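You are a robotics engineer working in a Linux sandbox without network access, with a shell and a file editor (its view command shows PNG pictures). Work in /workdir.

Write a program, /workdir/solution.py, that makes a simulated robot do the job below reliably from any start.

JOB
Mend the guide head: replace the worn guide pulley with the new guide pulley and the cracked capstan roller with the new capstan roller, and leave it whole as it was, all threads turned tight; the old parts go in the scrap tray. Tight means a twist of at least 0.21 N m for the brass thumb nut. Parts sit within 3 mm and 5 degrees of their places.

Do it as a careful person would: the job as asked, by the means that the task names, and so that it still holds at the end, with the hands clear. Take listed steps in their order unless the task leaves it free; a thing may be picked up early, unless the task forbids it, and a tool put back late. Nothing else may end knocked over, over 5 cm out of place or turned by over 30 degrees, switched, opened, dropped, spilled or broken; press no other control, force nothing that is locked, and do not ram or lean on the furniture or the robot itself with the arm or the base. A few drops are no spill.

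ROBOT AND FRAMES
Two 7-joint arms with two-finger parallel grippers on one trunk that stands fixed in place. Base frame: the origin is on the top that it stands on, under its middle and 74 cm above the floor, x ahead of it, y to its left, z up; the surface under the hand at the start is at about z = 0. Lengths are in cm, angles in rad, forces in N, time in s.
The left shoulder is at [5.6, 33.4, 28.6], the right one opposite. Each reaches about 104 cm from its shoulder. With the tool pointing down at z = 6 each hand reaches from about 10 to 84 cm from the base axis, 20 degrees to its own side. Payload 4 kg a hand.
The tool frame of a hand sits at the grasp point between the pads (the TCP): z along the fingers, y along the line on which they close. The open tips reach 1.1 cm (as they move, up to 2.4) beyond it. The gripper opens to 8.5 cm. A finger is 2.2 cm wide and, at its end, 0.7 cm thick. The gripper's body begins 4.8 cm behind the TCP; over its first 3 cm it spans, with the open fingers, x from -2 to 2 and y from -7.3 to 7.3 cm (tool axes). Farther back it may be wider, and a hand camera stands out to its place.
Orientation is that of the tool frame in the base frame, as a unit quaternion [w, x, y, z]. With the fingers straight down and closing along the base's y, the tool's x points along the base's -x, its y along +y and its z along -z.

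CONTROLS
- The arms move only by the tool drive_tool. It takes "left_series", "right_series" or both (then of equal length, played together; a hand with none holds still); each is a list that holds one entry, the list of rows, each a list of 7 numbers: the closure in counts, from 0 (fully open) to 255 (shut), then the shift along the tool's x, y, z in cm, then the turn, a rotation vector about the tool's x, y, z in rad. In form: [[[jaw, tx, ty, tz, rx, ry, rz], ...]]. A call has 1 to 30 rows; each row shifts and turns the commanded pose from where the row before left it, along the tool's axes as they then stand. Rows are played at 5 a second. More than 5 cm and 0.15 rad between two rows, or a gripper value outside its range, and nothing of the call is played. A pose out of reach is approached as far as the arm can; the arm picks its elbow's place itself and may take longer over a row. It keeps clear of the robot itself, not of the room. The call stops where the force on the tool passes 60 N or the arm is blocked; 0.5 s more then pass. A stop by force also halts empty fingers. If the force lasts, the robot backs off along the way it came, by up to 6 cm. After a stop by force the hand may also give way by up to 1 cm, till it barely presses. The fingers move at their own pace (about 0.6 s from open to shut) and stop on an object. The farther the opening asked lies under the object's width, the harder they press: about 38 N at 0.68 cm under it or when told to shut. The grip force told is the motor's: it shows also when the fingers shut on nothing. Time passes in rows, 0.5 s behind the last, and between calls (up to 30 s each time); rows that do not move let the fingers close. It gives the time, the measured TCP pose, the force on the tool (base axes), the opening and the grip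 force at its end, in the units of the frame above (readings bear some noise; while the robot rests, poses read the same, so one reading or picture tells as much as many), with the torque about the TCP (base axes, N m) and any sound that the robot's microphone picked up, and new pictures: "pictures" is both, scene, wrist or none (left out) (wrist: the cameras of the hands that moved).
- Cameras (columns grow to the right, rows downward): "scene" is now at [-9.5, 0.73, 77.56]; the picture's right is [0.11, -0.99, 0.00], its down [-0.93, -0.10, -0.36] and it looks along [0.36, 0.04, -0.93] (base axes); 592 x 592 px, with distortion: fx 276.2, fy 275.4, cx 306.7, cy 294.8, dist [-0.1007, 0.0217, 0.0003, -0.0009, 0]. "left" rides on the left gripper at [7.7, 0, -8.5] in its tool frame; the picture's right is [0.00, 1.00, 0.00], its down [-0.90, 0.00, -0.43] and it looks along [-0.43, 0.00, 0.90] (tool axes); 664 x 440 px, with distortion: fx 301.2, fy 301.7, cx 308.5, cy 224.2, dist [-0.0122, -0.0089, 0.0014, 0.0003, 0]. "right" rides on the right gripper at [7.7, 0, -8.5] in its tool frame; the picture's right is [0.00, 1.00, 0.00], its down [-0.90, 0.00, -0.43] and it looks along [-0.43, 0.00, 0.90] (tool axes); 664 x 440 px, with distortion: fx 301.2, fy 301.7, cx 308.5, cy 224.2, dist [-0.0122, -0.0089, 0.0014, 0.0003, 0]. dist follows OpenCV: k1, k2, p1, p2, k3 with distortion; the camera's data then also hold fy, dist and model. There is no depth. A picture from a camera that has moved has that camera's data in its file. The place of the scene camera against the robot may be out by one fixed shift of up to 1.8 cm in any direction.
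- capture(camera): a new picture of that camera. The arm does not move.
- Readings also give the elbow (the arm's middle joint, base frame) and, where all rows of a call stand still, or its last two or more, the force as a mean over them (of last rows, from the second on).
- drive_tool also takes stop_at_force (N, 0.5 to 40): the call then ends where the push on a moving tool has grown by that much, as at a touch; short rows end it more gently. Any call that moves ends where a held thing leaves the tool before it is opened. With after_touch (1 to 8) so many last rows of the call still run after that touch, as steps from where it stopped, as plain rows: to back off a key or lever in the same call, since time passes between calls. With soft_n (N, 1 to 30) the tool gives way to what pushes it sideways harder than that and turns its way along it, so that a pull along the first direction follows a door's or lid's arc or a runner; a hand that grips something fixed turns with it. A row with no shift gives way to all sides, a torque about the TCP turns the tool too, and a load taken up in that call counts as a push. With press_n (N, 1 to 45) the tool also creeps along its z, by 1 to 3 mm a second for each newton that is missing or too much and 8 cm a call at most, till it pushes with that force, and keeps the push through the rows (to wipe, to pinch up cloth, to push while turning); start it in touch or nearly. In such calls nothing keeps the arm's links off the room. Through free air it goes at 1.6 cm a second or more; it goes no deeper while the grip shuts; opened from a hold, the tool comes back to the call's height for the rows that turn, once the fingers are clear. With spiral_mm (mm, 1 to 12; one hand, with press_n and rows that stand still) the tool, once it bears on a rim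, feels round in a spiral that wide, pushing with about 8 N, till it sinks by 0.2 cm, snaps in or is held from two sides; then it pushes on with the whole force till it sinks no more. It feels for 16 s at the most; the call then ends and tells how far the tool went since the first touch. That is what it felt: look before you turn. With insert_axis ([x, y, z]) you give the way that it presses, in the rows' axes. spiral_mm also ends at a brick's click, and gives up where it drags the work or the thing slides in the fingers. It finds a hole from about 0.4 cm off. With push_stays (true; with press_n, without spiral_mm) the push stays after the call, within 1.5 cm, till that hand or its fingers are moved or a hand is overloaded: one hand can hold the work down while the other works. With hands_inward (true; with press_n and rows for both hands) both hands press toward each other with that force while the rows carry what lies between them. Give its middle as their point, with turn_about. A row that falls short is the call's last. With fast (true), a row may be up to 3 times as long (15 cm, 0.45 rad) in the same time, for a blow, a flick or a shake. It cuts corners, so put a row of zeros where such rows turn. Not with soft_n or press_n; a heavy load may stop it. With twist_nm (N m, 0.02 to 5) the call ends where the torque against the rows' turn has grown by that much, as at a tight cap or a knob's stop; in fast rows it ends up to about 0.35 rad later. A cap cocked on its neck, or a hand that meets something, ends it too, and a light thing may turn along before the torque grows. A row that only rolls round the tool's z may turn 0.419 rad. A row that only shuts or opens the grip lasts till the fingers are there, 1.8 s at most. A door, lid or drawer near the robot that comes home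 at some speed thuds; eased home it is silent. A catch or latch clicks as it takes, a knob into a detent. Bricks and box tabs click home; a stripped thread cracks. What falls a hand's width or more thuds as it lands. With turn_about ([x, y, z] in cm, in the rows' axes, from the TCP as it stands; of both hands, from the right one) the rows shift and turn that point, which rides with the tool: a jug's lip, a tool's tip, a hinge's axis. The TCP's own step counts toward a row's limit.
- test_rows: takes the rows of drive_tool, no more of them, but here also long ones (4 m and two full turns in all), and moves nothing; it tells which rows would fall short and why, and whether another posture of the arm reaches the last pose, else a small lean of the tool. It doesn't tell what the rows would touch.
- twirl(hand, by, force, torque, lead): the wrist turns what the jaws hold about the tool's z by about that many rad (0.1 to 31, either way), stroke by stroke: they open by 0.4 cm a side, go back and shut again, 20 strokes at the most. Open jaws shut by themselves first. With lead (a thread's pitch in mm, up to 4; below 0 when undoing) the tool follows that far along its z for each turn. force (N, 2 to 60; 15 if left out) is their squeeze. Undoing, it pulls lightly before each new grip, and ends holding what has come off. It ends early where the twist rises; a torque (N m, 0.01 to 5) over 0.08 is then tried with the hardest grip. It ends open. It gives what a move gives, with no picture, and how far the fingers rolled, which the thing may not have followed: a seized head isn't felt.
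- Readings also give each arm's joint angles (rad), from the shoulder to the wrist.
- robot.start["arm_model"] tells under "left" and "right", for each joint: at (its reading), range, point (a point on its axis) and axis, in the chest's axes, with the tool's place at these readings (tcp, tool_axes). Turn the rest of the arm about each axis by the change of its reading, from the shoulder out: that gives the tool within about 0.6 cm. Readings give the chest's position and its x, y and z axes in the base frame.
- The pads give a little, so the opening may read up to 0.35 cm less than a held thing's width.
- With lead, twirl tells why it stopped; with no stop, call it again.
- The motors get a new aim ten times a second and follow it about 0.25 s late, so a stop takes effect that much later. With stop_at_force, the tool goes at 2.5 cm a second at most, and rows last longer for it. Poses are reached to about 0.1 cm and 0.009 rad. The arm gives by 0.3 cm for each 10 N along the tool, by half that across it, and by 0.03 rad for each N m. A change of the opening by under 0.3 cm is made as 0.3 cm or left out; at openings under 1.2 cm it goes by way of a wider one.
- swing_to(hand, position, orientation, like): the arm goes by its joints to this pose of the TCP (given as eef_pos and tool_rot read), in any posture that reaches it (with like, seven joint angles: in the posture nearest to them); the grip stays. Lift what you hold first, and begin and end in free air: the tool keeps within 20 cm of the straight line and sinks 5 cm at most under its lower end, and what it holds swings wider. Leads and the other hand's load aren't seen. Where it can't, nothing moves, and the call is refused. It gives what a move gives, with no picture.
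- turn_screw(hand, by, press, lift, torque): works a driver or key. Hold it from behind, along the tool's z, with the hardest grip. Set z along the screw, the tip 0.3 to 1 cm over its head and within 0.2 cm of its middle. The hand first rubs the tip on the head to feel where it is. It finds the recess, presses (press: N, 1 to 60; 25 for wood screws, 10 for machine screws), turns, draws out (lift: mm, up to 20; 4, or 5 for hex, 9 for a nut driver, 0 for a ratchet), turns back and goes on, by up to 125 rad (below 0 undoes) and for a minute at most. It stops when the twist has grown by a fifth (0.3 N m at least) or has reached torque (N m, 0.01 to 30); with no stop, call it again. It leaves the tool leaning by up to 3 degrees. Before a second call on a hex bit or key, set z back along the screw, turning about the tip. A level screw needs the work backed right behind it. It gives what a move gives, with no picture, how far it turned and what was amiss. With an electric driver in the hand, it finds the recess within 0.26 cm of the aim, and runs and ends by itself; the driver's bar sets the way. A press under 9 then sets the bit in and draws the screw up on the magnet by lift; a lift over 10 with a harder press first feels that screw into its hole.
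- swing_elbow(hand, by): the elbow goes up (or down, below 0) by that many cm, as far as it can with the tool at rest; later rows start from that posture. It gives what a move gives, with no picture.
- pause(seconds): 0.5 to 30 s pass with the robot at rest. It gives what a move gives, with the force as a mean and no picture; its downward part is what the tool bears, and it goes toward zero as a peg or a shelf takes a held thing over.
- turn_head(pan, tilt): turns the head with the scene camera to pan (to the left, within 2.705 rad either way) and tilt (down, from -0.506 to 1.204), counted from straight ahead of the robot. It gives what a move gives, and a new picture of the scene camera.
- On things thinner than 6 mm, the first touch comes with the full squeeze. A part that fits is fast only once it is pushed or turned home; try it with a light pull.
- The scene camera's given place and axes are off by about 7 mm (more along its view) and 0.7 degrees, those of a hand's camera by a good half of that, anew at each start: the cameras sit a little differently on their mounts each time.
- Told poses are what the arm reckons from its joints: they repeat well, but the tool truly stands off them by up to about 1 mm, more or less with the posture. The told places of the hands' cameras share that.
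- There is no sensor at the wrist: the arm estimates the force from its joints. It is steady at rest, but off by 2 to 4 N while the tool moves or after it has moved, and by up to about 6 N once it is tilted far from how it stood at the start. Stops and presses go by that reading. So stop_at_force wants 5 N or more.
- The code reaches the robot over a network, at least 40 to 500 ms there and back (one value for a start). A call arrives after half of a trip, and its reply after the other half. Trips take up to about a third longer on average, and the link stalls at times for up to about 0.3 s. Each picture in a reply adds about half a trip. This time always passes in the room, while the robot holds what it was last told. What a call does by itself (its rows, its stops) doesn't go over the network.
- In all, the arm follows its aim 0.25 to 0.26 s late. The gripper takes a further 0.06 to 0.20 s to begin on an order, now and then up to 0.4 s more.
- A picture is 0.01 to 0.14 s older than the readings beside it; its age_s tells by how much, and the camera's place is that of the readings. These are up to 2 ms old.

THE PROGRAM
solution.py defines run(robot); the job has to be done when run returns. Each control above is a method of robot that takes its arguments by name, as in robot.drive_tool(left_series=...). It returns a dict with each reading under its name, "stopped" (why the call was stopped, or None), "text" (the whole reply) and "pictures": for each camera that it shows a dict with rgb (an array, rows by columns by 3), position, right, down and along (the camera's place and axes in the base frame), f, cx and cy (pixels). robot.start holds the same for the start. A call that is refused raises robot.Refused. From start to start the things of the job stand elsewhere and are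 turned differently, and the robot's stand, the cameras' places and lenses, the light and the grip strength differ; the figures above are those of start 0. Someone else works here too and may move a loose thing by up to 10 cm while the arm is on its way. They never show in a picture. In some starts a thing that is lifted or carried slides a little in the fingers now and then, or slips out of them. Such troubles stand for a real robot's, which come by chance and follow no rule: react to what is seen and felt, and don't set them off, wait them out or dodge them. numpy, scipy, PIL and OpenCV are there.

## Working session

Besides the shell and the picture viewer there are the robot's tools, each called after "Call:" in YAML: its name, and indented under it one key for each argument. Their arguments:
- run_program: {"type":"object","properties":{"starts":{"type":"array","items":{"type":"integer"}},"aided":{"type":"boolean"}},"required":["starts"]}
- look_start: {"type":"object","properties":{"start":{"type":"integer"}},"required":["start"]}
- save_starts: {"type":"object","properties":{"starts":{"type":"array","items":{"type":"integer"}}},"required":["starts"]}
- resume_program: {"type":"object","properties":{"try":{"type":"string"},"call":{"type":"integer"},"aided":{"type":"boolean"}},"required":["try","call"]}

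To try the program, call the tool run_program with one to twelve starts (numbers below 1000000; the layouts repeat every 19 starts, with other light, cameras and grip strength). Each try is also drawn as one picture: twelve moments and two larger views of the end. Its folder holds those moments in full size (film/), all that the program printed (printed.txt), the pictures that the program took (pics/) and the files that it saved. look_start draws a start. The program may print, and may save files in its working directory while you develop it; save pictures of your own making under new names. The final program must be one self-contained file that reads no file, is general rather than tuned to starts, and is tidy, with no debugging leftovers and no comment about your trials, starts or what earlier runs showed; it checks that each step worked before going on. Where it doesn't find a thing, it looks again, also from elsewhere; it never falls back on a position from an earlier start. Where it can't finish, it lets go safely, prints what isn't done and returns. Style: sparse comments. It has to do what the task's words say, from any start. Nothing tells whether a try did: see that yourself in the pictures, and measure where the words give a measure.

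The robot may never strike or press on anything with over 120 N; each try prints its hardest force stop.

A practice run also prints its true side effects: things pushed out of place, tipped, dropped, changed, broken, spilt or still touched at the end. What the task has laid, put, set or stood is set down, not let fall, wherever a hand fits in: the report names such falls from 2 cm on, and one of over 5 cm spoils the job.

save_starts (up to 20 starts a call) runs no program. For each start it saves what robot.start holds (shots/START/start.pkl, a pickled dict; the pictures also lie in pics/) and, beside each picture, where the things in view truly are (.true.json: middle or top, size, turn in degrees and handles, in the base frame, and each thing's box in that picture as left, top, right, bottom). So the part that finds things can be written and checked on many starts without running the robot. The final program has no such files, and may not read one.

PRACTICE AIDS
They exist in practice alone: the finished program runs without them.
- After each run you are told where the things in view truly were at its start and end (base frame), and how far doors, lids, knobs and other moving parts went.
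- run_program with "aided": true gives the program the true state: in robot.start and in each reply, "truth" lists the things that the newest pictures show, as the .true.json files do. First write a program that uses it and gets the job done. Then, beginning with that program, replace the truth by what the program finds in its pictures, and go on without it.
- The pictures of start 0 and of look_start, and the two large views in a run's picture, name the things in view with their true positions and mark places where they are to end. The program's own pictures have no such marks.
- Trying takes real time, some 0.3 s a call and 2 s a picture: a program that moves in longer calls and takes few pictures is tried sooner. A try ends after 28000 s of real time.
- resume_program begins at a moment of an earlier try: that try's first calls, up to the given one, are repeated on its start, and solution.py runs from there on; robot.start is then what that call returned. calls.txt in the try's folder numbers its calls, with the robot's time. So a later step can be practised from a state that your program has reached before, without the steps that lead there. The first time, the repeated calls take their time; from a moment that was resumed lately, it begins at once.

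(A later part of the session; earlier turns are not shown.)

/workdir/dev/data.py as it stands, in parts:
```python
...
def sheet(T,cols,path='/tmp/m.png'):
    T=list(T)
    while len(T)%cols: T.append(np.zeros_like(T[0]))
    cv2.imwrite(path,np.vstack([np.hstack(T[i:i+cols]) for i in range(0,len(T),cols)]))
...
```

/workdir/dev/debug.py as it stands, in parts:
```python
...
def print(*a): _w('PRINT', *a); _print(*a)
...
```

Call:
run_program:
  starts: [76,77,78,79,80,81,82,83,84,85,86,87]
  aided: true

```text
start 76: the program ran to its end; ended at 939 s after 444 calls; force stops 0; side effects: none; picture: runs/035_start76/film.png
truly, at the start (base frame, cm): guide pulley middle [30.5, 10.8, 2.3], turned -90.0 degrees; capstan roller middle [30.3, -11.5, 1.1], turned -94.0 degrees; guide pulley middle [44.6, -7.6, 1.1], turned 57.0 degrees; bridge bar middle [30.5, 5.0, 4.1], turned -90.0 degrees; brass thumb nut middle [30.5, 15.0, 5.3], turned -90.0 degrees; brass thumb nut middle [30.5, -5.0, 5.3], turned -90.0 degrees; worn guide pulley middle [30.5, -0.8, 2.3], turned -90.0 degrees; cracked capstan roller middle [30.5, 5.0, 2.3], turned -90.0 degrees; scrap tray top [31.0, 29.0, 0.4], turned -90.0 degrees; leaflet middle [61.6, 2.1, 13.3], turned -96.0 degrees; guide head plate middle [30.5, 5.0, 2.7], turned -90.0 degrees; scrap tray middle [31.0, 29.0, 1.8], turned -90.0 degrees; clamp knob middle [34.0, 51.5, 1.0], turned 0.0 degrees; unpolished connector middle [24.0, 47.1, 3.6], turned -90.0 degrees; unpolished connector middle [24.0, 50.3, 3.6], turned -90.0 degrees; unpolished connector middle [24.0, 53.5, 3.6], turned -90.0 degrees
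truly, at the end (base frame, cm): guide pulley middle [31.1, 10.1, 2.3], turned -89.0 degrees; capstan roller middle [31.0, 4.3, 2.3], turned -93.0 degrees; guide pulley middle [31.0, -1.5, 2.3], turned -18.0 degrees; bridge bar middle [31.0, 4.2, 4.1], turned -91.0 degrees; brass thumb nut middle [31.1, 14.3, 5.3], turned 68.0 degrees; brass thumb nut middle [30.9, -5.7, 5.3], turned 54.0 degrees; worn guide pulley middle [28.3, 27.1, 1.5], turned -89.0 degrees; cracked capstan roller middle [33.6, 31.2, 1.5], turned -90.0 degrees; scrap tray top [31.0, 29.0, 0.4], turned -90.0 degrees; unpolished connector middle [24.0, 59.9, 3.6], turned -90.0 degrees; eight-way polishing jig middle [30.5, 75.0, 5.6], turned -90.0 degrees; unpolished connector middle [24.0, 56.7, 3.6], turned -90.0 degrees; brass collar middle [34.0, 60.5, 0.6], turned 0.0 degrees; unpolished connector middle [24.0, 53.5, 3.6], turned -90.0 degrees; leaflet middle [56.9, 75.0, 13.3], turned -90.0 degrees; unpolished connector middle [24.0, 50.3, 3.6], turned -90.0 degrees
The guide head is mended.

start 77: the program ran to its end; ended at 657 s after 386 calls; force stops 0; side effects: none; picture: runs/035_start77/film.png
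truly, at the start (base frame, cm): guide pulley middle [30.5, 15.8, 2.3], turned -90.0 degrees; capstan roller middle [28.2, -24.4, 1.1], turned -176.0 degrees; guide pulley middle [16.7, -15.9, 1.1], turned 55.0 degrees; bridge bar middle [30.5, 10.0, 4.1], turned -90.0 degrees; brass thumb nut middle [30.5, 20.0, 5.3], turned -90.0 degrees; brass thumb nut middle [30.5, 0.0, 5.3], turned -90.0 degrees; worn guide pulley middle [30.5, 4.2, 2.3], turned -90.0 degrees; cracked capstan roller middle [30.5, 10.0, 2.3], turned -90.0 degrees; scrap tray top [31.0, 34.0, 0.4], turned -90.0 degrees; leaflet middle [60.5, 2.3, 13.3], turned -78.0 degrees; guide head plate middle [30.5, 10.0, 2.7], turned -90.0 degrees; clamp knob middle [34.0, 56.5, 1.0], turned 0.0 degrees; scrap tray middle [31.0, 34.0, 1.8], turned -90.0 degrees; unpolished connector middle [24.0, 52.1, 3.6], turned -90.0 degrees; unpolished connector middle [24.0, 55.3, 3.6], turned -90.0 degrees; unpolished connector middle [24.0, 58.5, 3.6], turned -90.0 degrees
truly, at the end (base frame, cm): guide pulley middle [31.1, 15.4, 2.3], turned -90.0 degrees; capstan roller middle [27.0, -0.5, 1.9], turned -169.0 degrees; guide pulley middle [31.1, 3.8, 2.3], turned 56.0 degrees; bridge bar middle [43.0, -12.8, 0.5], turned -90.0 degrees; brass thumb nut middle [17.2, 14.3, 0.8], turned -14.0 degrees; brass thumb nut middle [35.1, -8.1, 0.8], turned -26.0 degrees; worn guide pulley middle [28.2, 31.8, 1.5], turned -89.0 degrees; cracked capstan roller middle [33.6, 36.3, 1.5], turned -91.0 degrees; scrap tray top [31.0, 34.0, 0.4], turned -90.0 degrees; unpolished connector middle [24.0, 64.9, 3.6], turned -90.0 degrees; unpolished connector middle [24.0, 61.7, 3.6], turned -90.0 degrees; unpolished connector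 middle [24.0, 58.5, 3.6], turned -90.0 degrees; brass collar middle [34.0, 65.5, 0.6], turned 0.0 degrees; unpolished connector middle [24.0, 55.3, 3.6], turned -90.0 degrees; clamp knob middle [34.0, 56.5, 1.0], turned 0.0 degrees; unpolished connector middle [24.0, 52.1, 3.6], turned -90.0 degrees
mount new capstan roller: it slipped out of the fingers
mount new capstan roller: the plate could not be measured
mount new capstan roller: the plate could not be measured
mount new capstan roller: the plate could not be measured
mount new capstan roller: the plate could not be measured
mount new capstan roller: the plate could not be measured
mount new capstan roller: the plate could not be measured
mount new capstan roller: the plate could not be measured
Not done: fit the new capstan roller; refit the bridge bar; screw a thumb nut tight; screw a thumb nut tight; check the finished work

start 78: the program ran to its end; ended at 815 s after 454 calls; force stops 0; side effects: none; picture: runs/035_start78/film.png
truly, at the start (base frame, cm): guide pulley middle [30.5, 15.8, 2.3], turned -90.0 degrees; capstan roller middle [29.3, -12.0, 1.1], turned -62.0 degrees; guide pulley middle [40.3, -11.8, 1.1], turned 30.0 degrees; bridge bar middle [30.5, 10.0, 4.1], turned -90.0 degrees; brass thumb nut middle [30.5, 20.0, 5.3], turned -90.0 degrees; brass thumb nut middle [30.5, 0.0, 5.3], turned -90.0 degrees; worn guide pulley middle [30.5, 4.2, 2.3], turned -90.0 degrees; cracked capstan roller middle [30.5, 10.0, 2.3], turned -90.0 degrees; scrap tray top [31.0, 34.0, 0.4], turned -90.0 degrees; leaflet middle [54.2, 17.0, 13.3], turned -98.0 degrees; scrap tray middle [31.0, 34.0, 1.8], turned -90.0 degrees; clamp knob middle [34.0, 56.5, 1.0], turned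 0.0 degrees; guide head plate middle [30.5, 10.0, 2.7], turned -90.0 degrees; brass collar middle [34.0, 65.5, 0.6], turned 0.0 degrees; leaflet middle [56.9, 80.0, 13.3], turned -90.0 degrees
truly, at the end (base frame, cm): guide pulley middle [30.5, 15.9, 2.3], turned -90.0 degrees; capstan roller middle [30.5, 10.0, 2.3], turned -62.0 degrees; guide pulley middle [30.5, 4.3, 2.3], turned 37.0 degrees; bridge bar middle [30.5, 10.1, 4.1], turned -90.0 degrees; brass thumb nut middle [30.5, 20.0, 5.3], turned 86.0 degrees; brass thumb nut middle [30.5, 0.0, 5.3], turned 46.0 degrees; worn guide pulley middle [28.2, 32.0, 1.5], turned -90.0 degrees; cracked capstan roller middle [33.7, 36.3, 1.5], turned -90.0 degrees; scrap tray top [31.0, 34.0, 0.4], turned -90.0 degrees; unpolished connector middle [24.0, 61.7, 3.6], turned -90.0 degrees; unpolished connector middle [24.0, 58.5, 3.6], turned -90.0 degrees; brass collar middle [34.0, 65.5, 0.6], turned 0.0 degrees; unpolished connector middle [24.0, 55.3, 3.6], turned -90.0 degrees; clamp knob middle [34.0, 56.5, 1.0], turned 0.0 degrees; unpolished connector middle [24.0, 52.1, 3.6], turned -90.0 degrees; leaflet middle [56.9, 80.0, 13.3], turned -90.0 degrees
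screw_on brass thumb nut: it is not where it was seen
The guide head is mended.

start 79: the program ran to its end; ended at 1106 s after 593 calls; force stops 0; side effects: none; picture: runs/035_start79/film.png
truly, at the start (base frame, cm): guide pulley middle [30.5, 20.8, 2.3], turned -90.0 degrees; capstan roller middle [18.2, -4.0, 1.1], turned -36.0 degrees; guide pulley middle [18.1, -12.5, 1.1], turned -146.0 degrees; bridge bar middle [30.5, 15.0, 4.1], turned -90.0 degrees; brass thumb nut middle [30.5, 25.0, 5.3], turned -90.0 degrees; brass thumb nut middle [30.5, 5.0, 5.3], turned -90.0 degrees; worn guide pulley middle [30.5, 9.2, 2.3], turned -90.0 degrees; cracked capstan roller middle [30.5, 15.0, 2.3], turned -90.0 degrees; scrap tray top [31.0, 39.0, 0.4], turned -90.0 degrees; leaflet middle [55.7, 12.3, 13.3], turned -78.0 degrees; clamp knob middle [34.0, 61.5, 1.0], turned 0.0 degrees; scrap tray middle [31.0, 39.0, 1.8], turned -90.0 degrees; guide head plate middle [30.5, 15.0, 2.7], turned -90.0 degrees; brass collar middle [34.0, 70.5, 0.6], turned 0.0 degrees; leaflet middle [56.9, 85.0, 13.3], turned -90.0 degrees
truly, at the end (base frame, cm): guide pulley middle [30.5, 20.7, 2.3], turned -90.0 degrees; capstan roller middle [30.5, 14.9, 2.3], turned -66.0 degrees; guide pulley middle [30.5, 9.1, 2.3], turned 178.0 degrees; bridge bar middle [30.5, 14.9, 4.1], turned -90.0 degrees; brass thumb nut middle [30.5, 24.9, 5.3], turned -153.0 degrees; brass thumb nut middle [30.5, 4.9, 5.3], turned 64.0 degrees; worn guide pulley middle [28.4, 36.8, 1.5], turned -90.0 degrees; cracked capstan roller middle [33.6, 41.4, 1.5], turned -90.0 degrees; scrap tray top [31.0, 39.0, 0.4], turned -90.0 degrees; unpolished connector middle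 [24.0, 63.5, 3.6], turned -90.0 degrees; unpolished connector middle [24.0, 60.3, 3.6], turned -90.0 degrees; clamp knob middle [34.0, 61.5, 1.0], turned 0.0 degrees; unpolished connector middle [24.0, 57.1, 3.6], turned -90.0 degrees; brass collar middle [34.0, 70.5, 0.6], turned 0.0 degrees; eight-way polishing jig middle [30.5, 85.0, 5.6], turned -90.0 degrees; leaflet middle [56.9, 85.0, 13.3], turned -90.0 degrees
mount new guide pulley: it slipped out of the fingers
mount bridge bar: it slipped out of the fingers
screw_on brass thumb nut: it slipped out of the fingers
The guide head is mended.

start 80: the program ran to its end; ended at 901 s after 474 calls; force stops 0; side effects: none; picture: runs/035_start80/film.png
truly, at the start (base frame, cm): guide pulley middle [25.5, 20.8, 2.3], turned -90.0 degrees; capstan roller middle [27.7, -3.4, 1.1], turned 33.0 degrees; guide pulley middle [13.4, 6.1, 1.1], turned 121.0 degrees; bridge bar middle [25.5, 15.0, 4.1], turned -90.0 degrees; brass thumb nut middle [25.5, 25.0, 5.3], turned -90.0 degrees; brass thumb nut middle [25.5, 5.0, 5.3], turned -90.0 degrees; worn guide pulley middle [25.5, 9.2, 2.3], turned -90.0 degrees; cracked capstan roller middle [25.5, 15.0, 2.3], turned -90.0 degrees; scrap tray top [26.0, 39.0, 0.4], turned -90.0 degrees; guide head plate middle [25.5, 15.0, 2.7], turned -90.0 degrees; clamp knob middle [29.0, 61.5, 1.0], turned 0.0 degrees; leaflet middle [55.0, 24.3, 13.3], turned -82.0 degrees; leaflet middle [51.9, 85.0, 13.3], turned -90.0 degrees; brass collar middle [29.0, 70.5, 0.6], turned 0.0 degrees; unpolished connector middle [19.0, 57.1, 3.6], turned -90.0 degrees; scrap tray middle [26.0, 39.0, 1.8], turned -90.0 degrees
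truly, at the end (base frame, cm): guide pulley middle [25.8, 20.6, 2.3], turned -90.0 degrees; capstan roller middle [25.8, 14.8, 2.3], turned 32.0 degrees; guide pulley middle [25.7, 9.0, 2.3], turned 151.0 degrees; bridge bar middle [25.8, 14.8, 4.1], turned -90.0 degrees; brass thumb nut middle [25.8, 24.8, 5.3], turned 49.0 degrees; brass thumb nut middle [25.7, 4.8, 5.3], turned 60.0 degrees; worn guide pulley middle [23.4, 36.9, 1.5], turned -90.0 degrees; cracked capstan roller middle [28.7, 41.2, 1.5], turned -90.0 degrees; scrap tray top [26.0, 39.0, 0.4], turned -90.0 degrees; clamp knob middle [29.0, 61.5, 1.0], turned 0.0 degrees; unpolished connector middle [19.0, 63.5, 3.6], turned -90.0 degrees; brass collar middle [29.0, 70.5, 0.6], turned 0.0 degrees; unpolished connector middle [19.0, 60.3, 3.6], turned -90.0 degrees; leaflet middle [51.9, 85.0, 13.3], turned -90.0 degrees; eight-way polishing jig middle [25.5, 85.0, 5.6], turned -90.0 degrees
The guide head is mended.

start 81: the program ran to its end; ended at 839 s after 463 calls; force stops 0; side effects: none; picture: runs/035_start81/film.png
truly, at the start (base frame, cm): guide pulley middle [30.5, 0.8, 2.3], turned -90.0 degrees; capstan roller middle [41.6, -6.9, 1.1], turned 117.0 degrees; guide pulley middle [25.8, -21.5, 1.1], turned -26.0 degrees; bridge bar middle [30.5, -5.0, 4.1], turned -90.0 degrees; brass thumb nut middle [30.5, 5.0, 5.3], turned -90.0 degrees; brass thumb nut middle [30.5, -15.0, 5.3], turned -90.0 degrees; worn guide pulley middle [30.5, -10.8, 2.3], turned -90.0 degrees; cracked capstan roller middle [30.5, -5.0, 2.3], turned -90.0 degrees; scrap tray top [31.0, 19.0, 0.4], turned -90.0 degrees; leaflet middle [61.3, 1.0, 13.3], turned -96.0 degrees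; scrap tray middle [31.0, 19.0, 1.8], turned -90.0 degrees; guide head plate middle [30.5, -5.0, 2.7], turned -90.0 degrees; clamp knob middle [34.0, 41.5, 1.0], turned 0.0 degrees
truly, at the end (base frame, cm): guide pulley middle [30.7, 0.5, 2.3], turned -91.0 degrees; capstan roller middle [30.6, -5.3, 2.3], turned 116.0 degrees; guide pulley middle [30.5, -11.1, 2.3], turned 3.0 degrees; bridge bar middle [30.7, -5.3, 4.1], turned -91.0 degrees; brass thumb nut middle [30.7, 4.7, 5.3], turned 0.0 degrees; brass thumb nut middle [30.5, -15.3, 5.3], turned 43.0 degrees; worn guide pulley middle [28.4, 16.8, 1.5], turned -89.0 degrees; cracked capstan roller middle [33.7, 21.2, 1.5], turned -90.0 degrees; scrap tray top [31.0, 19.0, 0.4], turned -90.0 degrees; eight-way polishing jig middle [30.5, 65.0, 5.6], turned -90.0 degrees; leaflet middle [56.9, 65.0, 13.3], turned -90.0 degrees; unpolished connector middle [24.0, 49.9, 3.6], turned -90.0 degrees; brass collar middle [34.0, 50.5, 0.6], turned 0.0 degrees; unpolished connector middle [24.0, 46.7, 3.6], turned -90.0 degrees; star clamp middle [35.0, 82.0, 1.7], turned -80.0 degrees; unpolished connector middle [24.0, 43.5, 3.6], turned -90.0 degrees
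The guide head is mended.

start 82: the program ran to its end; ended at 171 s after 110 calls; force stops 0; side effects: none; picture: runs/035_start82/film.png
truly, at the start (base frame, cm): guide pulley middle [25.5, -4.2, 2.3], turned -90.0 degrees; capstan roller middle [22.6, -31.2, 1.1], turned -156.0 degrees; guide pulley middle [15.2, -1.3, 1.1], turned -133.0 degrees; bridge bar middle [25.5, -10.0, 4.1], turned -90.0 degrees; brass thumb nut middle [25.5, 0.0, 5.3], turned -90.0 degrees; brass thumb nut middle [25.5, -20.0, 5.3], turned -90.0 degrees; worn guide pulley middle [25.5, -15.8, 2.3], turned -90.0 degrees; cracked capstan roller middle [25.5, -10.0, 2.3], turned -90.0 degrees; scrap tray top [26.0, 14.0, 0.4], turned -90.0 degrees; leaflet middle [47.1, -21.0, 13.3], turned -98.0 degrees; scrap tray middle [26.0, 14.0, 1.8], turned -90.0 degrees; guide head plate middle [25.5, -10.0, 2.7], turned -90.0 degrees; clamp knob middle [29.0, 36.5, 1.0], turned 0.0 degrees; patching chart middle [84.1, -23.0, 13.3], turned 90.0 degrees
truly, at the end (base frame, cm): guide pulley middle [25.5, -4.2, 2.3], turned -90.0 degrees; capstan roller middle [22.6, -31.2, 1.1], turned -156.0 degrees; guide pulley middle [15.2, -1.3, 1.1], turned -133.0 degrees; bridge bar middle [25.5, -10.0, 4.1], turned -90.0 degrees; brass thumb nut middle [25.5, 0.0, 5.3], turned -90.0 degrees; brass thumb nut middle [25.5, -20.0, 5.3], turned -90.0 degrees; worn guide pulley middle [25.5, -15.8, 2.3], turned -90.0 degrees; cracked capstan roller middle [25.5, -10.0, 2.3], turned -90.0 degrees; scrap tray top [26.0, 14.0, 0.4], turned -90.0 degrees; leaflet middle [51.9, 60.0, 13.3], turned -90.0 degrees; eight-way polishing jig middle [25.5, 60.0, 5.6], turned -90.0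 degrees; star clamp middle [30.0, 77.0, 1.7], turned -80.0 degrees; brass collar middle [29.0, 45.5, 0.6], turned 0.0 degrees; unpolished connector middle [19.0, 41.7, 3.6], turned -90.0 degrees
set_aside brass thumb nut: the plate could not be measured
set_aside brass thumb nut: the plate could not be measured
set_aside brass thumb nut: the plate could not be measured
set_aside brass thumb nut: the plate could not be measured
set_aside brass thumb nut: the plate could not be measured
set_aside brass thumb nut: the plate could not be measured
set_aside brass thumb nut: the plate could not be measured
set_aside brass thumb nut: the plate could not be measured
Not done: take off a thumb nut; take off a thumb nut; take off the bridge bar; scrap the worn guide pulley; fit the new guide pulley; scrap the cracked capstan roller; fit the new capstan roller; refit the bridge bar; screw a thumb nut tight; screw a thumb nut tight; check the finished work

start 83: the program ran to its end; ended at 823 s after 463 calls; force stops 0; side effects: none; picture: runs/035_start83/film.png
truly, at the start (base frame, cm): guide pulley middle [30.5, 0.8, 2.3], turned -90.0 degrees; capstan roller middle [23.6, -32.1, 1.1], turned 150.0 degrees; guide pulley middle [30.9, -21.9, 1.1], turned 121.0 degrees; bridge bar middle [30.5, -5.0, 4.1], turned -90.0 degrees; brass thumb nut middle [30.5, 5.0, 5.3], turned -90.0 degrees; brass thumb nut middle [30.5, -15.0, 5.3], turned -90.0 degrees; worn guide pulley middle [30.5, -10.8, 2.3], turned -90.0 degrees; cracked capstan roller middle [30.5, -5.0, 2.3], turned -90.0 degrees; scrap tray top [31.0, 19.0, 0.4], turned -90.0 degrees; leaflet middle [58.3, -13.0, 13.3], turned -97.0 degrees; scrap tray middle [31.0, 19.0, 1.8],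 turned -90.0 degrees; guide head plate middle [30.5, -5.0, 2.7], turned -90.0 degrees; unpolished connector middle [24.0, 37.1, 3.6], turned -90.0 degrees; clamp knob middle [34.0, 41.5, 1.0], turned 0.0 degrees; unpolished connector middle [24.0, 40.3, 3.6], turned -90.0 degrees
truly, at the end (base frame, cm): guide pulley middle [30.0, 1.1, 2.3], turned -89.0 degrees; capstan roller middle [30.1, -4.8, 2.3], turned -165.0 degrees; guide pulley middle [30.2, -10.5, 2.3], turned 121.0 degrees; bridge bar middle [30.2, -4.7, 4.1], turned -89.0 degrees; brass thumb nut middle [30.0, 5.3, 5.3], turned 65.0 degrees; brass thumb nut middle [30.2, -14.7, 5.3], turned 30.0 degrees; worn guide pulley middle [28.3, 16.4, 1.5], turned -90.0 degrees; cracked capstan roller middle [33.7, 21.3, 1.5], turned -90.0 degrees; scrap tray top [31.0, 19.0, 0.4], turned -90.0 degrees; eight-way polishing jig middle [30.5, 65.0, 5.6], turned -90.0 degrees; leaflet middle [56.9, 65.0, 13.3], turned -90.0 degrees; unpolished connector middle [24.0, 49.9, 3.6], turned -90.0 degrees; brass collar middle [34.0, 50.5, 0.6], turned 0.0 degrees; unpolished connector middle [24.0, 46.7, 3.6], turned -90.0 degrees; unpolished connector middle [24.0, 43.5, 3.6], turned -90.0 degrees; clamp knob middle [34.0, 41.5, 1.0], turned 0.0 degrees
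The guide head is mended.

start 84: the program ran to its end; ended at 794 s after 443 calls; force stops 0; side effects: none; picture: runs/035_start84/film.png
truly, at the start (base frame, cm): guide pulley middle [30.5, 10.8, 2.3], turned -90.0 degrees; capstan roller middle [17.3, -5.4, 1.1], turned -15.0 degrees; guide pulley middle [28.2, -21.8, 1.1], turned 12.0 degrees; bridge bar middle [30.5, 5.0, 4.1], turned -90.0 degrees; brass thumb nut middle [30.5, 15.0, 5.3], turned -90.0 degrees; brass thumb nut middle [30.5, -5.0, 5.3], turned -90.0 degrees; worn guide pulley middle [30.5, -0.8, 2.3], turned -90.0 degrees; cracked capstan roller middle [30.5, 5.0, 2.3], turned -90.0 degrees; scrap tray top [31.0, 29.0, 0.4], turned -90.0 degrees; leaflet middle [56.6, -2.5, 13.3], turned -83.0 degrees; scrap tray middle [31.0, 29.0, 1.8], turned -90.0 degrees; clamp knob middle [34.0, 51.5, 1.0], turned 0.0 degrees; unpolished connector middle [24.0, 47.1, 3.6], turned -90.0 degrees; unpolished connector middle [24.0, 50.3, 3.6], turned -90.0 degrees; guide head plate middle [30.5, 5.0, 2.7], turned -90.0 degrees; unpolished connector middle [24.0, 53.5, 3.6], turned -90.0 degrees
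truly, at the end (base frame, cm): guide pulley middle [30.6, 10.5, 2.3], turned -90.0 degrees; capstan roller middle [30.5, 4.6, 2.3], turned -31.0 degrees; guide pulley middle [30.5, -1.2, 2.3], turned 12.0 degrees; bridge bar middle [30.6, 4.6, 4.1], turned -90.0 degrees; brass thumb nut middle [30.6, 14.7, 5.3], turned 69.0 degrees; brass thumb nut middle [30.5, -5.3, 5.3], turned 51.0 degrees; worn guide pulley middle [28.3, 27.1, 1.5], turned -90.0 degrees; cracked capstan roller middle [33.7, 31.2, 1.5], turned -90.0 degrees; scrap tray top [31.0, 29.0, 0.4], turned -90.0 degrees; unpolished connector middle [24.0, 59.9, 3.6], turned -90.0 degrees; unpolished connector middle [24.0, 56.7, 3.6], turned -90.0 degrees; eight-way polishing jig middle [30.5, 75.0, 5.6], turned -90.0 degrees; brass collar middle [34.0, 60.5, 0.6], turned 0.0 degrees; unpolished connector middle [24.0, 53.5, 3.6], turned -90.0 degrees; leaflet middle [56.9, 75.0, 13.3], turned -90.0 degrees; unpolished connector middle [24.0, 50.3, 3.6], turned -90.0 degrees
The guide head is mended.

start 85: the program ran to its end; ended at 1024 s after 536 calls; force stops 0; side effects: none; picture: runs/035_start85/film.png
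truly, at the start (base frame, cm): guide pulley middle [30.5, 15.8, 2.3], turned -90.0 degrees; capstan roller middle [7.8, 8.1, 1.1], turned -2.0 degrees; guide pulley middle [41.9, 1.5, 1.1], turned -180.0 degrees; bridge bar middle [30.5, 10.0, 4.1], turned -90.0 degrees; brass thumb nut middle [30.5, 20.0, 5.3], turned -90.0 degrees; brass thumb nut middle [30.5, 0.0, 5.3], turned -90.0 degrees; worn guide pulley middle [30.5, 4.2, 2.3], turned -90.0 degrees; cracked capstan roller middle [30.5, 10.0, 2.3], turned -90.0 degrees; scrap tray top [31.0, 34.0, 0.4], turned -90.0 degrees; leaflet middle [58.4, 10.3, 13.3], turned -86.0 degrees; guide head plate middle [30.5, 10.0, 2.7], turned -90.0 degrees; clamp knob middle [34.0, 56.5, 1.0], turned 0.0 degrees; scrap tray middle [31.0, 34.0, 1.8], turned -90.0 degrees; unpolished connector middle [24.0, 52.1, 3.6], turned -90.0 degrees; brass collar middle [34.0, 65.5, 0.6], turned 0.0 degrees; leaflet middle [56.9, 80.0, 13.3], turned -90.0 degrees
truly, at the end (base frame, cm): guide pulley middle [30.8, 15.8, 2.3], turned -90.0 degrees; capstan roller middle [30.8, 10.0, 2.3], turned 28.0 degrees; guide pulley middle [30.8, 4.2, 2.3], turned -166.0 degrees; bridge bar middle [30.8, 10.1, 4.1], turned -90.0 degrees; brass thumb nut middle [30.8, 20.0, 5.3], turned 84.0 degrees; brass thumb nut middle [30.8, 0.0, 5.3], turned 53.0 degrees; worn guide pulley middle [28.3, 31.9, 1.5], turned -90.0 degrees; cracked capstan roller middle [33.6, 36.4, 1.5], turned -90.0 degrees; scrap tray top [31.0, 34.0, 0.4], turned -90.0 degrees; unpolished connector middle [24.0, 61.7, 3.6], turned -90.0 degrees; unpolished connector middle [24.0, 58.5, 3.6], turned -90.0 degrees; brass collar middle [34.0, 65.5, 0.6], turned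 0.0 degrees; unpolished connector middle [24.0, 55.3, 3.6], turned -90.0 degrees; clamp knob middle [34.0, 56.5, 1.0], turned 0.0 degrees; unpolished connector middle [24.0, 52.1, 3.6], turned -90.0 degrees; eight-way polishing jig middle [30.5, 80.0, 5.6], turned -90.0 degrees
screw_on brass thumb nut: the plate could not be measured
The guide head is mended.

start 86: the program ran to its end; ended at 900 s after 443 calls; force stops 0; side effects: none; picture: runs/035_start86/film.png
truly, at the start (base frame, cm): guide pulley middle [25.5, 20.8, 2.3], turned -90.0 degrees; capstan roller middle [33.6, -7.5, 1.1], turned 23.0 degrees; guide pulley middle [15.6, 14.1, 1.1], turned 120.0 degrees; bridge bar middle [25.5, 15.0, 4.1], turned -90.0 degrees; brass thumb nut middle [25.5, 25.0, 5.3], turned -90.0 degrees; brass thumb nut middle [25.5, 5.0, 5.3], turned -90.0 degrees; worn guide pulley middle [25.5, 9.2, 2.3], turned -90.0 degrees; cracked capstan roller middle [25.5, 15.0, 2.3], turned -90.0 degrees; scrap tray top [26.0, 39.0, 0.4], turned -90.0 degrees; leaflet middle [53.4, 14.8, 13.3], turned -101.0 degrees; guide head plate middle [25.5, 15.0, 2.7], turned -90.0 degrees; clamp knob middle [29.0, 61.5, 1.0], turned 0.0 degrees; leaflet middle [51.9, 85.0, 13.3], turned -90.0 degrees; scrap tray middle [26.0, 39.0, 1.8], turned -90.0 degrees; unpolished connector middle [19.0, 69.9, 3.6], turned -90.0 degrees; eight-way polishing jig middle [25.5, 85.0, 5.6], turned -90.0 degrees
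truly, at the end (base frame, cm): guide pulley middle [25.7, 20.9, 2.3], turned -90.0 degrees; capstan roller middle [25.7, 15.2, 2.3], turned 23.0 degrees; guide pulley middle [25.6, 9.3, 2.3], turned -180.0 degrees; bridge bar middle [25.7, 15.1, 4.1], turned -90.0 degrees; brass thumb nut middle [25.7, 25.1, 5.3], turned 98.0 degrees; brass thumb nut middle [25.7, 5.1, 5.3], turned 73.0 degrees; worn guide pulley middle [23.3, 36.8, 1.5], turned -90.0 degrees; cracked capstan roller middle [28.7, 41.3, 1.5], turned -90.0 degrees; scrap tray top [26.0, 39.0, 0.4], turned -90.0 degrees; clamp knob middle [29.0, 61.5, 1.0], turned 0.0 degrees; brass collar middle [29.0, 70.5, 0.6], turned 0.0 degrees; unpolished connector middle [19.0, 60.3, 3.6], turned -90.0 degrees; leaflet middle [51.9, 85.0, 13.3], turned -90.0 degrees; eight-way polishing jig middle [25.5, 85.0, 5.6], turned -90.0 degrees
The guide head is mended.

start 87: the program ran to its end; ended at 832 s after 446 calls; force stops 0; side effects: none; picture: runs/035_start87/film.png
truly, at the start (base frame, cm): guide pulley middle [30.5, 10.8, 2.3], turned -90.0 degrees; capstan roller middle [20.6, -5.0, 1.1], turned 113.0 degrees; guide pulley middle [42.5, -7.1, 1.1], turned 138.0 degrees; bridge bar middle [30.5, 5.0, 4.1], turned -90.0 degrees; brass thumb nut middle [30.5, 15.0, 5.3], turned -90.0 degrees; brass thumb nut middle [30.5, -5.0, 5.3], turned -90.0 degrees; worn guide pulley middle [30.5, -0.8, 2.3], turned -90.0 degrees; cracked capstan roller middle [30.5, 5.0, 2.3], turned -90.0 degrees; scrap tray top [31.0, 29.0, 0.4], turned -90.0 degrees; leaflet middle [59.4, 4.1, 13.3], turned -87.0 degrees; guide head plate middle [30.5, 5.0, 2.7], turned -90.0 degrees; clamp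 knob middle [34.0, 51.5, 1.0], turned 0.0 degrees; leaflet middle [56.9, 75.0, 13.3], turned -90.0 degrees; brass collar middle [34.0, 60.5, 0.6], turned 0.0 degrees; unpolished connector middle [24.0, 47.1, 3.6], turned -90.0 degrees; scrap tray middle [31.0, 29.0, 1.8], turned -90.0 degrees
truly, at the end (base frame, cm): guide pulley middle [30.5, 10.6, 2.3], turned -92.0 degrees; capstan roller middle [30.4, 4.8, 2.3], turned 172.0 degrees; guide pulley middle [30.3, -1.0, 2.3], turned 169.0 degrees; bridge bar middle [30.4, 4.8, 4.1], turned -91.0 degrees; brass thumb nut middle [30.5, 14.8, 5.3], turned 67.0 degrees; brass thumb nut middle [30.3, -5.2, 5.3], turned 52.0 degrees; worn guide pulley middle [28.3, 27.0, 1.5], turned -89.0 degrees; cracked capstan roller middle [33.8, 31.4, 1.5], turned -90.0 degrees; scrap tray top [31.0, 29.0, 0.4], turned -90.0 degrees; unpolished connector middle [24.0, 59.9, 3.6], turned -90.0 degrees; eight-way polishing jig middle [30.5, 75.0, 5.6], turned -90.0 degrees; unpolished connector middle [24.0, 56.7, 3.6], turned -90.0 degrees; brass collar middle [34.0, 60.5, 0.6], turned 0.0 degrees; unpolished connector middle [24.0, 53.5, 3.6], turned -90.0 degrees; leaflet middle [56.9, 75.0, 13.3], turned -90.0 degrees; clamp knob middle [34.0, 51.5, 1.0], turned 0.0 degrees
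The guide head is mended.
```

```bash
cd /workdir; dev/L 035_start82 | head -40; ls runs/035_start82/pics | head -50; cat dev/data.py
```

```text
[0 0s] STEP find the guide head, the tray and the new parts
[20 45s] survey [ 25.51 -10.04 4.71] [26.22 13.68 3.13] [-0.17 -0.07 -0.25] [-0.1 0.14 -0.05] worn [ 25.52 -15.84 1.2 ] [15.56 -1.56 0. ] [ 22.7 -31. 0. ]
[20 45s] STEP take off a thumb nut
PRINT set_aside nut: the plate could not be measured
[30 60s] RECOVER
PRINT set_aside nut: the plate could not be measured
[41 75s] RECOVER
PRINT set_aside nut: the plate could not be measured
[52 89s] RECOVER
PRINT set_aside nut: the plate could not be measured
[63 104s] RECOVER
PRINT set_aside nut: the plate could not be measured
[74 118s] RECOVER
PRINT set_aside nut: the plate could not be measured
[85 133s] RECOVER
PRINT set_aside nut: the plate could not be measured
[96 148s] RECOVER
PRINT set_aside nut: the plate could not be measured
PRINT Not done: take off a thumb nut; take off a thumb nut; take off the bridge bar; scrap the worn guide pulley; fit the new guide pulley; scrap the cracked capstan roll
[107 162s] RECOVER
000_left.json
000_left.png
000_right.json
000_right.png
000_scene.json
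000_scene.png
005_scene.json
005_scene.png
009_right.json
009_right.png
011_right.json
011_right.png
014_right.json
014_right.png
016_right.json
016_right.png
019_right.json
019_right.png
021_right.json
021_right.png
024_right.json
024_right.png
026_right.json
026_right.png
029_right.json
029_right.png
031_right.json
031_right.png
034_right.json
034_right.png
036_right.json
036_right.png
039_right.json
039_right.png
042_right.json
042_right.png
044_right.json
044_right.png
047_right.json
047_right.png
049_right.json
049_right.png
052_right.json
052_right.png
055_right.json
055_right.png
057_right.json
057_right.png
060_right.json
060_right.png
import sys; sys.path.insert(0,'/workdir/dev')
import pickle,glob,json,cv2,numpy as np
np.set_printoptions(precision=3, suppress=True, linewidth=200)
def load(path):
    d=json.load(open(path[:-4]+'.json')); d['rgb']=cv2.imread(path)[:,:,::-1].copy(); return d
def run15(s):
    d=f'/workdir/runs/015_start{s}'
    log=pickle.load(open(d+'/log.pkl','rb'))
    files=sorted(f for f in glob.glob(d+'/pics/*.png') if '/000_' not in f)
    return [(e,f) for e,f in zip(log,files)]
S15=[20,23,25,28,33,37,32,26]
def thing(T,name): return [t for t in T if t['name']==name and 'centre' in t]
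def overlay(v,o,A,outline,tone,half=45,scale=4,centre=None,reach=3):
    import vision
    _,local,across,edges,strong=vision.trace_edges(v,o,A,outline,tone,reach)
    px=v.project(o+local@A.T); c=np.round(px.mean(0) if centre is None else centre).astype(int)
    M=np.array([[scale,0,-(c[0]-half)*scale],[0,scale,-(c[1]-half)*scale]],float)
    im=cv2.warpAffine(np.clip(v.rgb*170,0,255).astype(np.uint8),M,(2*half*scale,2*half*scale),flags=cv2.INTER_CUBIC)[:,:,::-1].copy()
    for p,e,s in zip(px,edges,strong):
        cv2.circle(im,tuple(np.round(M@[*p,1]).astype(int)),1,(0,255,0),-1)
        if s: cv2.circle(im,tuple(np.round(M@[*e,1]).astype(int)),1,(255,0,255),-1)
    return im
def sheet(T,cols,path='/tmp/m.png'):
    T=list(T)
    while len(T)%cols: T.append(np.zeros_like(T[0]))
    cv2.imwrite(path,np.vstack([np.hstack(T[i:i+cols]) for i in range(0,len(T),cols)]))
def recs(run):
    """records with the files of the pictures taken up to each"""
    R=pickle.load(open(f'/workdir/runs/{run}/rec.pkl','rb'))
    files=sorted((f for f in glob.glob(f'/workdir/runs/{run}/pics/*.png') if '/000_' not in f),key=lambda f:int(f.split('/')[-1].split('_')[0]))
    for r in R: r['files']=files[max(0,r['pic']-3):r['pic']]; r['file']=files[r['pic']-1]; r['run']=run
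    return R
```

```bash
cd /workdir && dev/L 035_start77 | tail -50; dev/L 035_start85 | grep -B8 -A8 "could not"
```

```text
[156 358s] grip right turn 0.00 lean -15.00 along 0 open 6.72 room 5.13 cost 2.23
[165 368s] set_down [23.61 -8.42 0. ] 270.30 lean -14.87 []
[167 371s] inspect True [0.23 0.02 2.61] was [ 0.17 -0. 2.61] tilt [-14.7 -0.11] q 1.00 w 4.81 err [ 0.01 -0.05 0.01] tilt 0 yaw 55.0
[173 381s] spot new guide pulley True from z 12.00 [23.54 -8.52 0. ] q 1.00 err [ 0.04 -0.02 0. ] tilt 0 yaw 55.0
[175 383s] spot new guide pulley True from z 19.97 [23.54 -8.51 0. ] q 1.00 err [ 0.04 -0.01 0. ] tilt 0 yaw 55.0
[176 383s] spot nut True from z 19.97 [35.07 -8.08 0. ] q 1.00 err [-0.03 0.02 -0.05] tilt 0 yaw -26.0
[176 383s] spot bridge bar True from z 19.97 [ 43. -12.87 0. ] q 0.78 err [ 0. -0.07 0. ] tilt 0 yaw -90.0
[177 383s] grip right turn 0.00 lean 0.00 along 0 open 6.72 room 4.94 cost 0.00
[187 395s] inspect True [-0.05 0.03 2.48] was [-0.05 0. 2.48] tilt [-0.45 -0.09] q 1.00 w 4.81 err [ 0.02 0. -0. ] tilt 0 yaw 56.0
[191 398s] hover [-0.01 0.01 3.5 ]
[192 404s] push -0.01 [-2.5 1. 1.3] stopped in row 23 (right hand): the force on the tool changed by as much as was asked; the commanded pose now lies on the row's line, 
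[193 404s] inspect True [-0.07 0.05 2.48] was [-0.05 0.03 2.48] tilt [-0.04 -0.09] q 0.86 w 4.81 err [ 0.02 -0.01 -0.01] tilt 0 yaw 56.0
[193 404s] seated [-0.02 0.01 -0.01] 0.14
[199 409s] seat error [-0.01 0.01 -0.02]
[199 409s] check new guide pulley True q 1.00 err [ 0.05 -0.01 0. ] tilt 0 yaw 56.0
[199 409s] STEP scrap the cracked capstan roller
[213 429s] set_down [33.73 36.22 0.4 ] -89.94 lean 12.00 []
[215 432s] inspect True [-0.23 0.06 2.56] was [-0.23 0.01 2.56] tilt [12.39 -0.6 ] q 1.00 w 5.07 err [0.06 0.02 0. ] tilt 1 yaw -91.0
[221 442s] spot cracked capstan roller True from z 12.00 [33.67 36.27 0.4 ] q 1.00 err [ 0.07 -0.03 0. ] tilt 0 yaw -91.0
[223 444s] STEP fit the new capstan roller
[229 455s] spot new capstan roller True from z 19.96 [ 28.29 -24.41 0. ] q 0.38 err [ 0.09 -0.01 0. ] tilt 0 yaw -176.0
[230 455s] spot bridge bar True from z 19.96 [ 43.01 -12.84 0. ] q 1.00 err [ 0.01 -0.04 0. ] tilt 0 yaw -90.0
[231 455s] grip right turn 0.00 lean -15.00 along 0 open 7.12 room 7.84 cost 2.23
[240 466s] set_down [ 32.66 -18.93 0. ] 270.40 lean -15.11 []
[242 469s] inspect True [0.29 0.01 2.67] was [ 0.36 -0. 2.67] tilt [-14.49 0.03] q 1.00 w 5.21 err [ 0.01 0.01 -0.05] tilt 0 yaw -176.0
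[248 478s] spot new capstan roller True from z 12.05 [ 32.68 -18.87 0. ] q 1.00 err [-0.02 0.03 0. ] tilt 0 yaw -177.0
[250 480s] spot new capstan roller True from z 20.00 [ 32.69 -18.84 0. ] q 1.00 err [-0.01 0.06 0. ] tilt 0 yaw -177.0
[251 480s] spot nut True from z 20.00 [35.11 -8.09 0. ] q 1.00 err [ 0.01 0.01 -0.05] tilt 0 yaw -26.0
[251 480s] spot bridge bar True from z 20.00 [ 42.99 -12.85 0. ] q 1.00 err [-0.01 -0.05 0. ] tilt 0 yaw -90.0
[252 480s] grip right turn 0.00 lean 0.00 along 0 open 7.12 room 4.04 cost 0.00
[262 493s] inspect True [-0. 0.04 3.72] was [0.06 0. 2.45] tilt [ 0.26 -0.04] q 1.00 w 5.11 err [0.02 0.02 0.04] tilt 0 yaw -169.0
[263 493s] set_down [23.66 -8.43 0. ] 270.40 lean 0.26 []
 # 264 497.30 stopped in row 5 (right hand): the held thing left the tool; the commanded pose is now the measured one [25.19, -4.68, 10.07] [32.98, 65.12, 38.06]
PRINT mount new capstan roller: it slipped out of the fingers
[264 497s] RECOVER
PRINT mount new capstan roller: the plate could not be measured
[281 518s] RECOVER
PRINT mount new capstan roller: the plate could not be measured
[298 539s] RECOVER
PRINT mount new capstan roller: the plate could not be measured
[315 560s] RECOVER
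PRINT mount new capstan roller: the plate could not be measured
[332 581s] RECOVER
PRINT mount new capstan roller: the plate could not be measured
[349 602s] RECOVER
PRINT mount new capstan roller: the plate could not be measured
[366 623s] RECOVER
PRINT mount new capstan roller: the plate could not be measured
PRINT Not done: fit the new capstan roller; refit the bridge bar; screw a thumb nut tight; screw a thumb nut tight; check the finished work
[383 646s] RECOVER
[353 694s] test 25.00 [-0.02 0.01 2.66] [ 2.2 -0.1 -0.9] False [33.81, -23.59, 58.79]
[358 704s] test 25.00 [-0.09 0.03 2.66] [ 1. 0.8 -0.2] False [41.51, -26.89, 50.29]
 # 363 712.40 stopped in row 2 (right hand): the torque grew by the amount asked; the commanded pose is now the measured one [30.74, -0.13, 7.26] [33.03, 65.17, 37.99]
[363 712s] test 1.78 [-0.03 -0.06 2.66] [ 0.2 -1.3 -0.4] True [44.5, -27.49, 44.6]
 # 368 720.30 stopped in row 2 (right hand): the torque grew by the amount asked; the commanded pose is now the measured one [30.72, -0.1, 7.24] [33.04, 65.17, 37.99]
[368 720s] test 0.99 [-0.05 -0.03 2.64] [ 0.4 -0.1 -0.6] True [45.1, -27.71, 43.3]
 # 373 728.10 stopped in row 2 (right hand): the torque grew by the amount asked; the commanded pose is now the measured one [30.78, -0.08, 7.32] [33.03, 65.17, 37.99]
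[373 728s] test 0.67 [ 0.01 -0.01 2.72] [ 1.6 -2.5 -0.7] True [45.4, -27.5, 42.41]
PRINT screw_on nut: the plate could not be measured
[386 747s] RECOVER
[399 763s] seat error [ 0.02 -0.04 -0.12]
[399 763s] check nut True q 1.00 err [0.01 0.09 0.05] tilt 0 yaw 55.0
 # 403 769.10 stopped in row 2 (right hand): the torque grew by the amount asked; the commanded pose is now the measured one [30.84, -0.08, 7.22] [33.03, 65.17, 37.99]
[403 769s] test 0.20 [ 0.03 -0.07 2.62] [ 3. -3.1 -0.1] True [45.8, -27.39, 41.1]
 # 408 777.20 stopped in row 2 (right hand): the torque grew by the amount asked; the commanded pose is now the measured one [30.78, -0.03, 7.32] [33.03, 65.17, 37.99]
[408 777s] test 1.02 [-0.03 -0.02 2.72] [ 0.7 -2. -0.6] True [46.1, -27.4, 40.1]
 # 413 785.20 stopped in row 2 (right hand): the torque grew by the amount asked; the commanded pose is now the measured one [30.79, -0.06, 7.27] [33.03, 65.17, 37.99]
```

```bash
cd /workdir && cat > /tmp/a.py <<'E'
from data import *
T=[cv2.imread(f'/workdir/runs/{r}') for r in ['035_start82/pics/019_right.png','035_start82/pics/021_right.png','035_start82/pics/024_right.png','035_start82/pics/026_right.png']]
import os
fs=sorted(glob.glob('/workdir/runs/035_start85/pics/3[789]*.png')); print(fs)
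T+= [cv2.imread(fs[0]),cv2.imread(fs[1])]
sheet(T,2)
E
dev/py /tmp/a.py; cat dev/py; cat dev/fake.py
```

```text
[]
#!/bin/sh
cd /workdir; PYTHONPATH=/workdir/dev:$PYTHONPATH exec python3 "$@"
from data import *
from job import *
class Fake:
    Refused=RuntimeError
    start=pickle.load(open('/workdir/shots/0/start.pkl','rb'))
def restored(run,n=None):
    s=Job(Fake())
    states,s.table=pickle.load(open(f'/workdir/runs/{run}/states.pkl','rb'))
    n=max(k for k in states if n is None or k<=n); st=states[n]
    for p,d in zip(s.parts,st['parts']): vars(p).update(d)
    for h,d,held in zip(s.hands,st['hands'],st['held']): vars(h).update(d); h.held=None if held is None else s.parts[held]
    s.hand,s.worker=s.hands[st['hand']],s.hands[st['worker']]; vars(s).update(st['job'])
    return sTraceback (most recent call last):
  File "/tmp/a.py", line 5, in <module>
    T+= [cv2.imread(fs[0]),cv2.imread(fs[1])]
                    ~~^^^
IndexError: list index out of range
```

View /tmp/m.png

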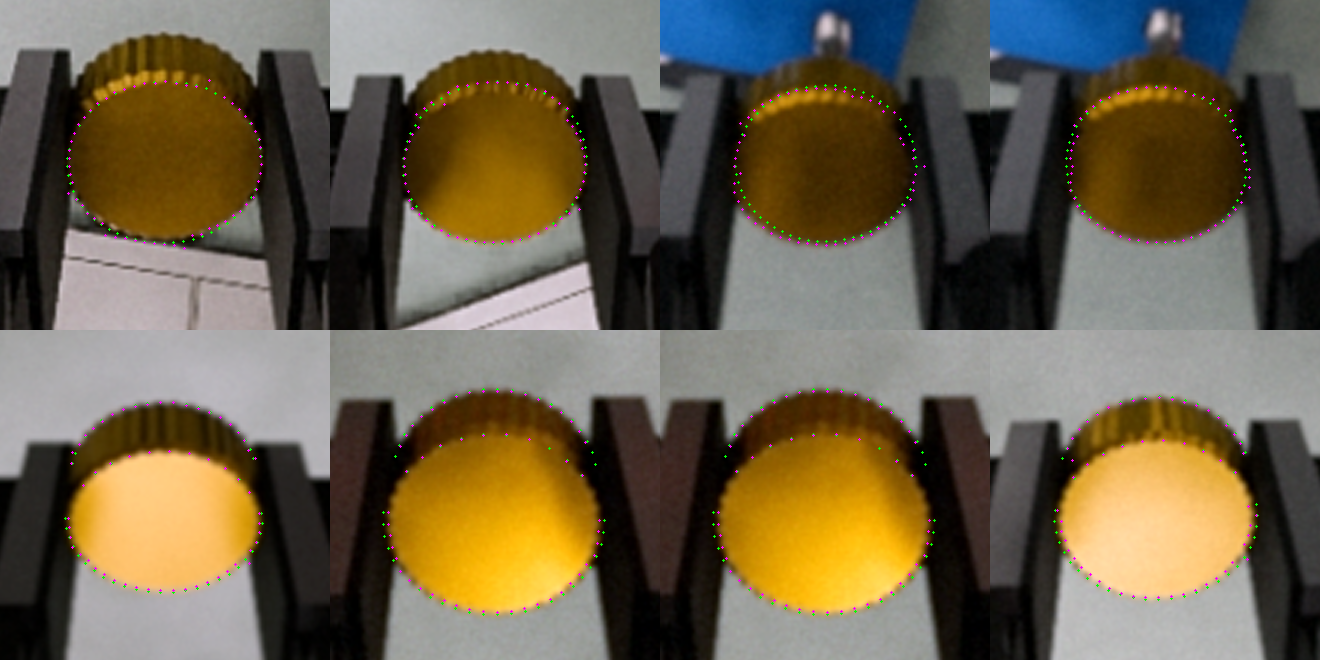

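```bash
cd /workdir && ls runs/035_start85/pics/*.png | wc -l; ls runs/035_start85/pics/*.png | tail -40 | xargs -n1 basename | tr '\n' ' '; cat > /tmp/a.py <<'E'
from data import *
T=[cv2.imread(f'/workdir/runs/{r}') for r in ['035_start82/pics/019_right.png','035_start82/pics/021_right.png','035_start82/pics/024_right.png','035_start82/pics/026_right.png']]
sheet(T,2)
E
dev/py /tmp/a.py
```

```text
116
330_right.png 332_right.png 334_right.png 336_right.png 339_right.png 341_right.png 343_right.png 348_right.png 425_right.png 427_right.png 429_right.png 431_right.png 433_right.png 436_right.png 438_right.png 440_right.png 443_right.png 445_right.png 447_right.png 472_right.png 474_right.png 476_right.png 478_right.png 480_right.png 482_right.png 485_right.png 487_right.png 489_right.png 493_right.png 566_right.png 568_right.png 570_right.png 572_right.png 574_right.png 576_right.png 578_right.png 580_right.png 582_right.png 584_right.png 586_right.png 
```

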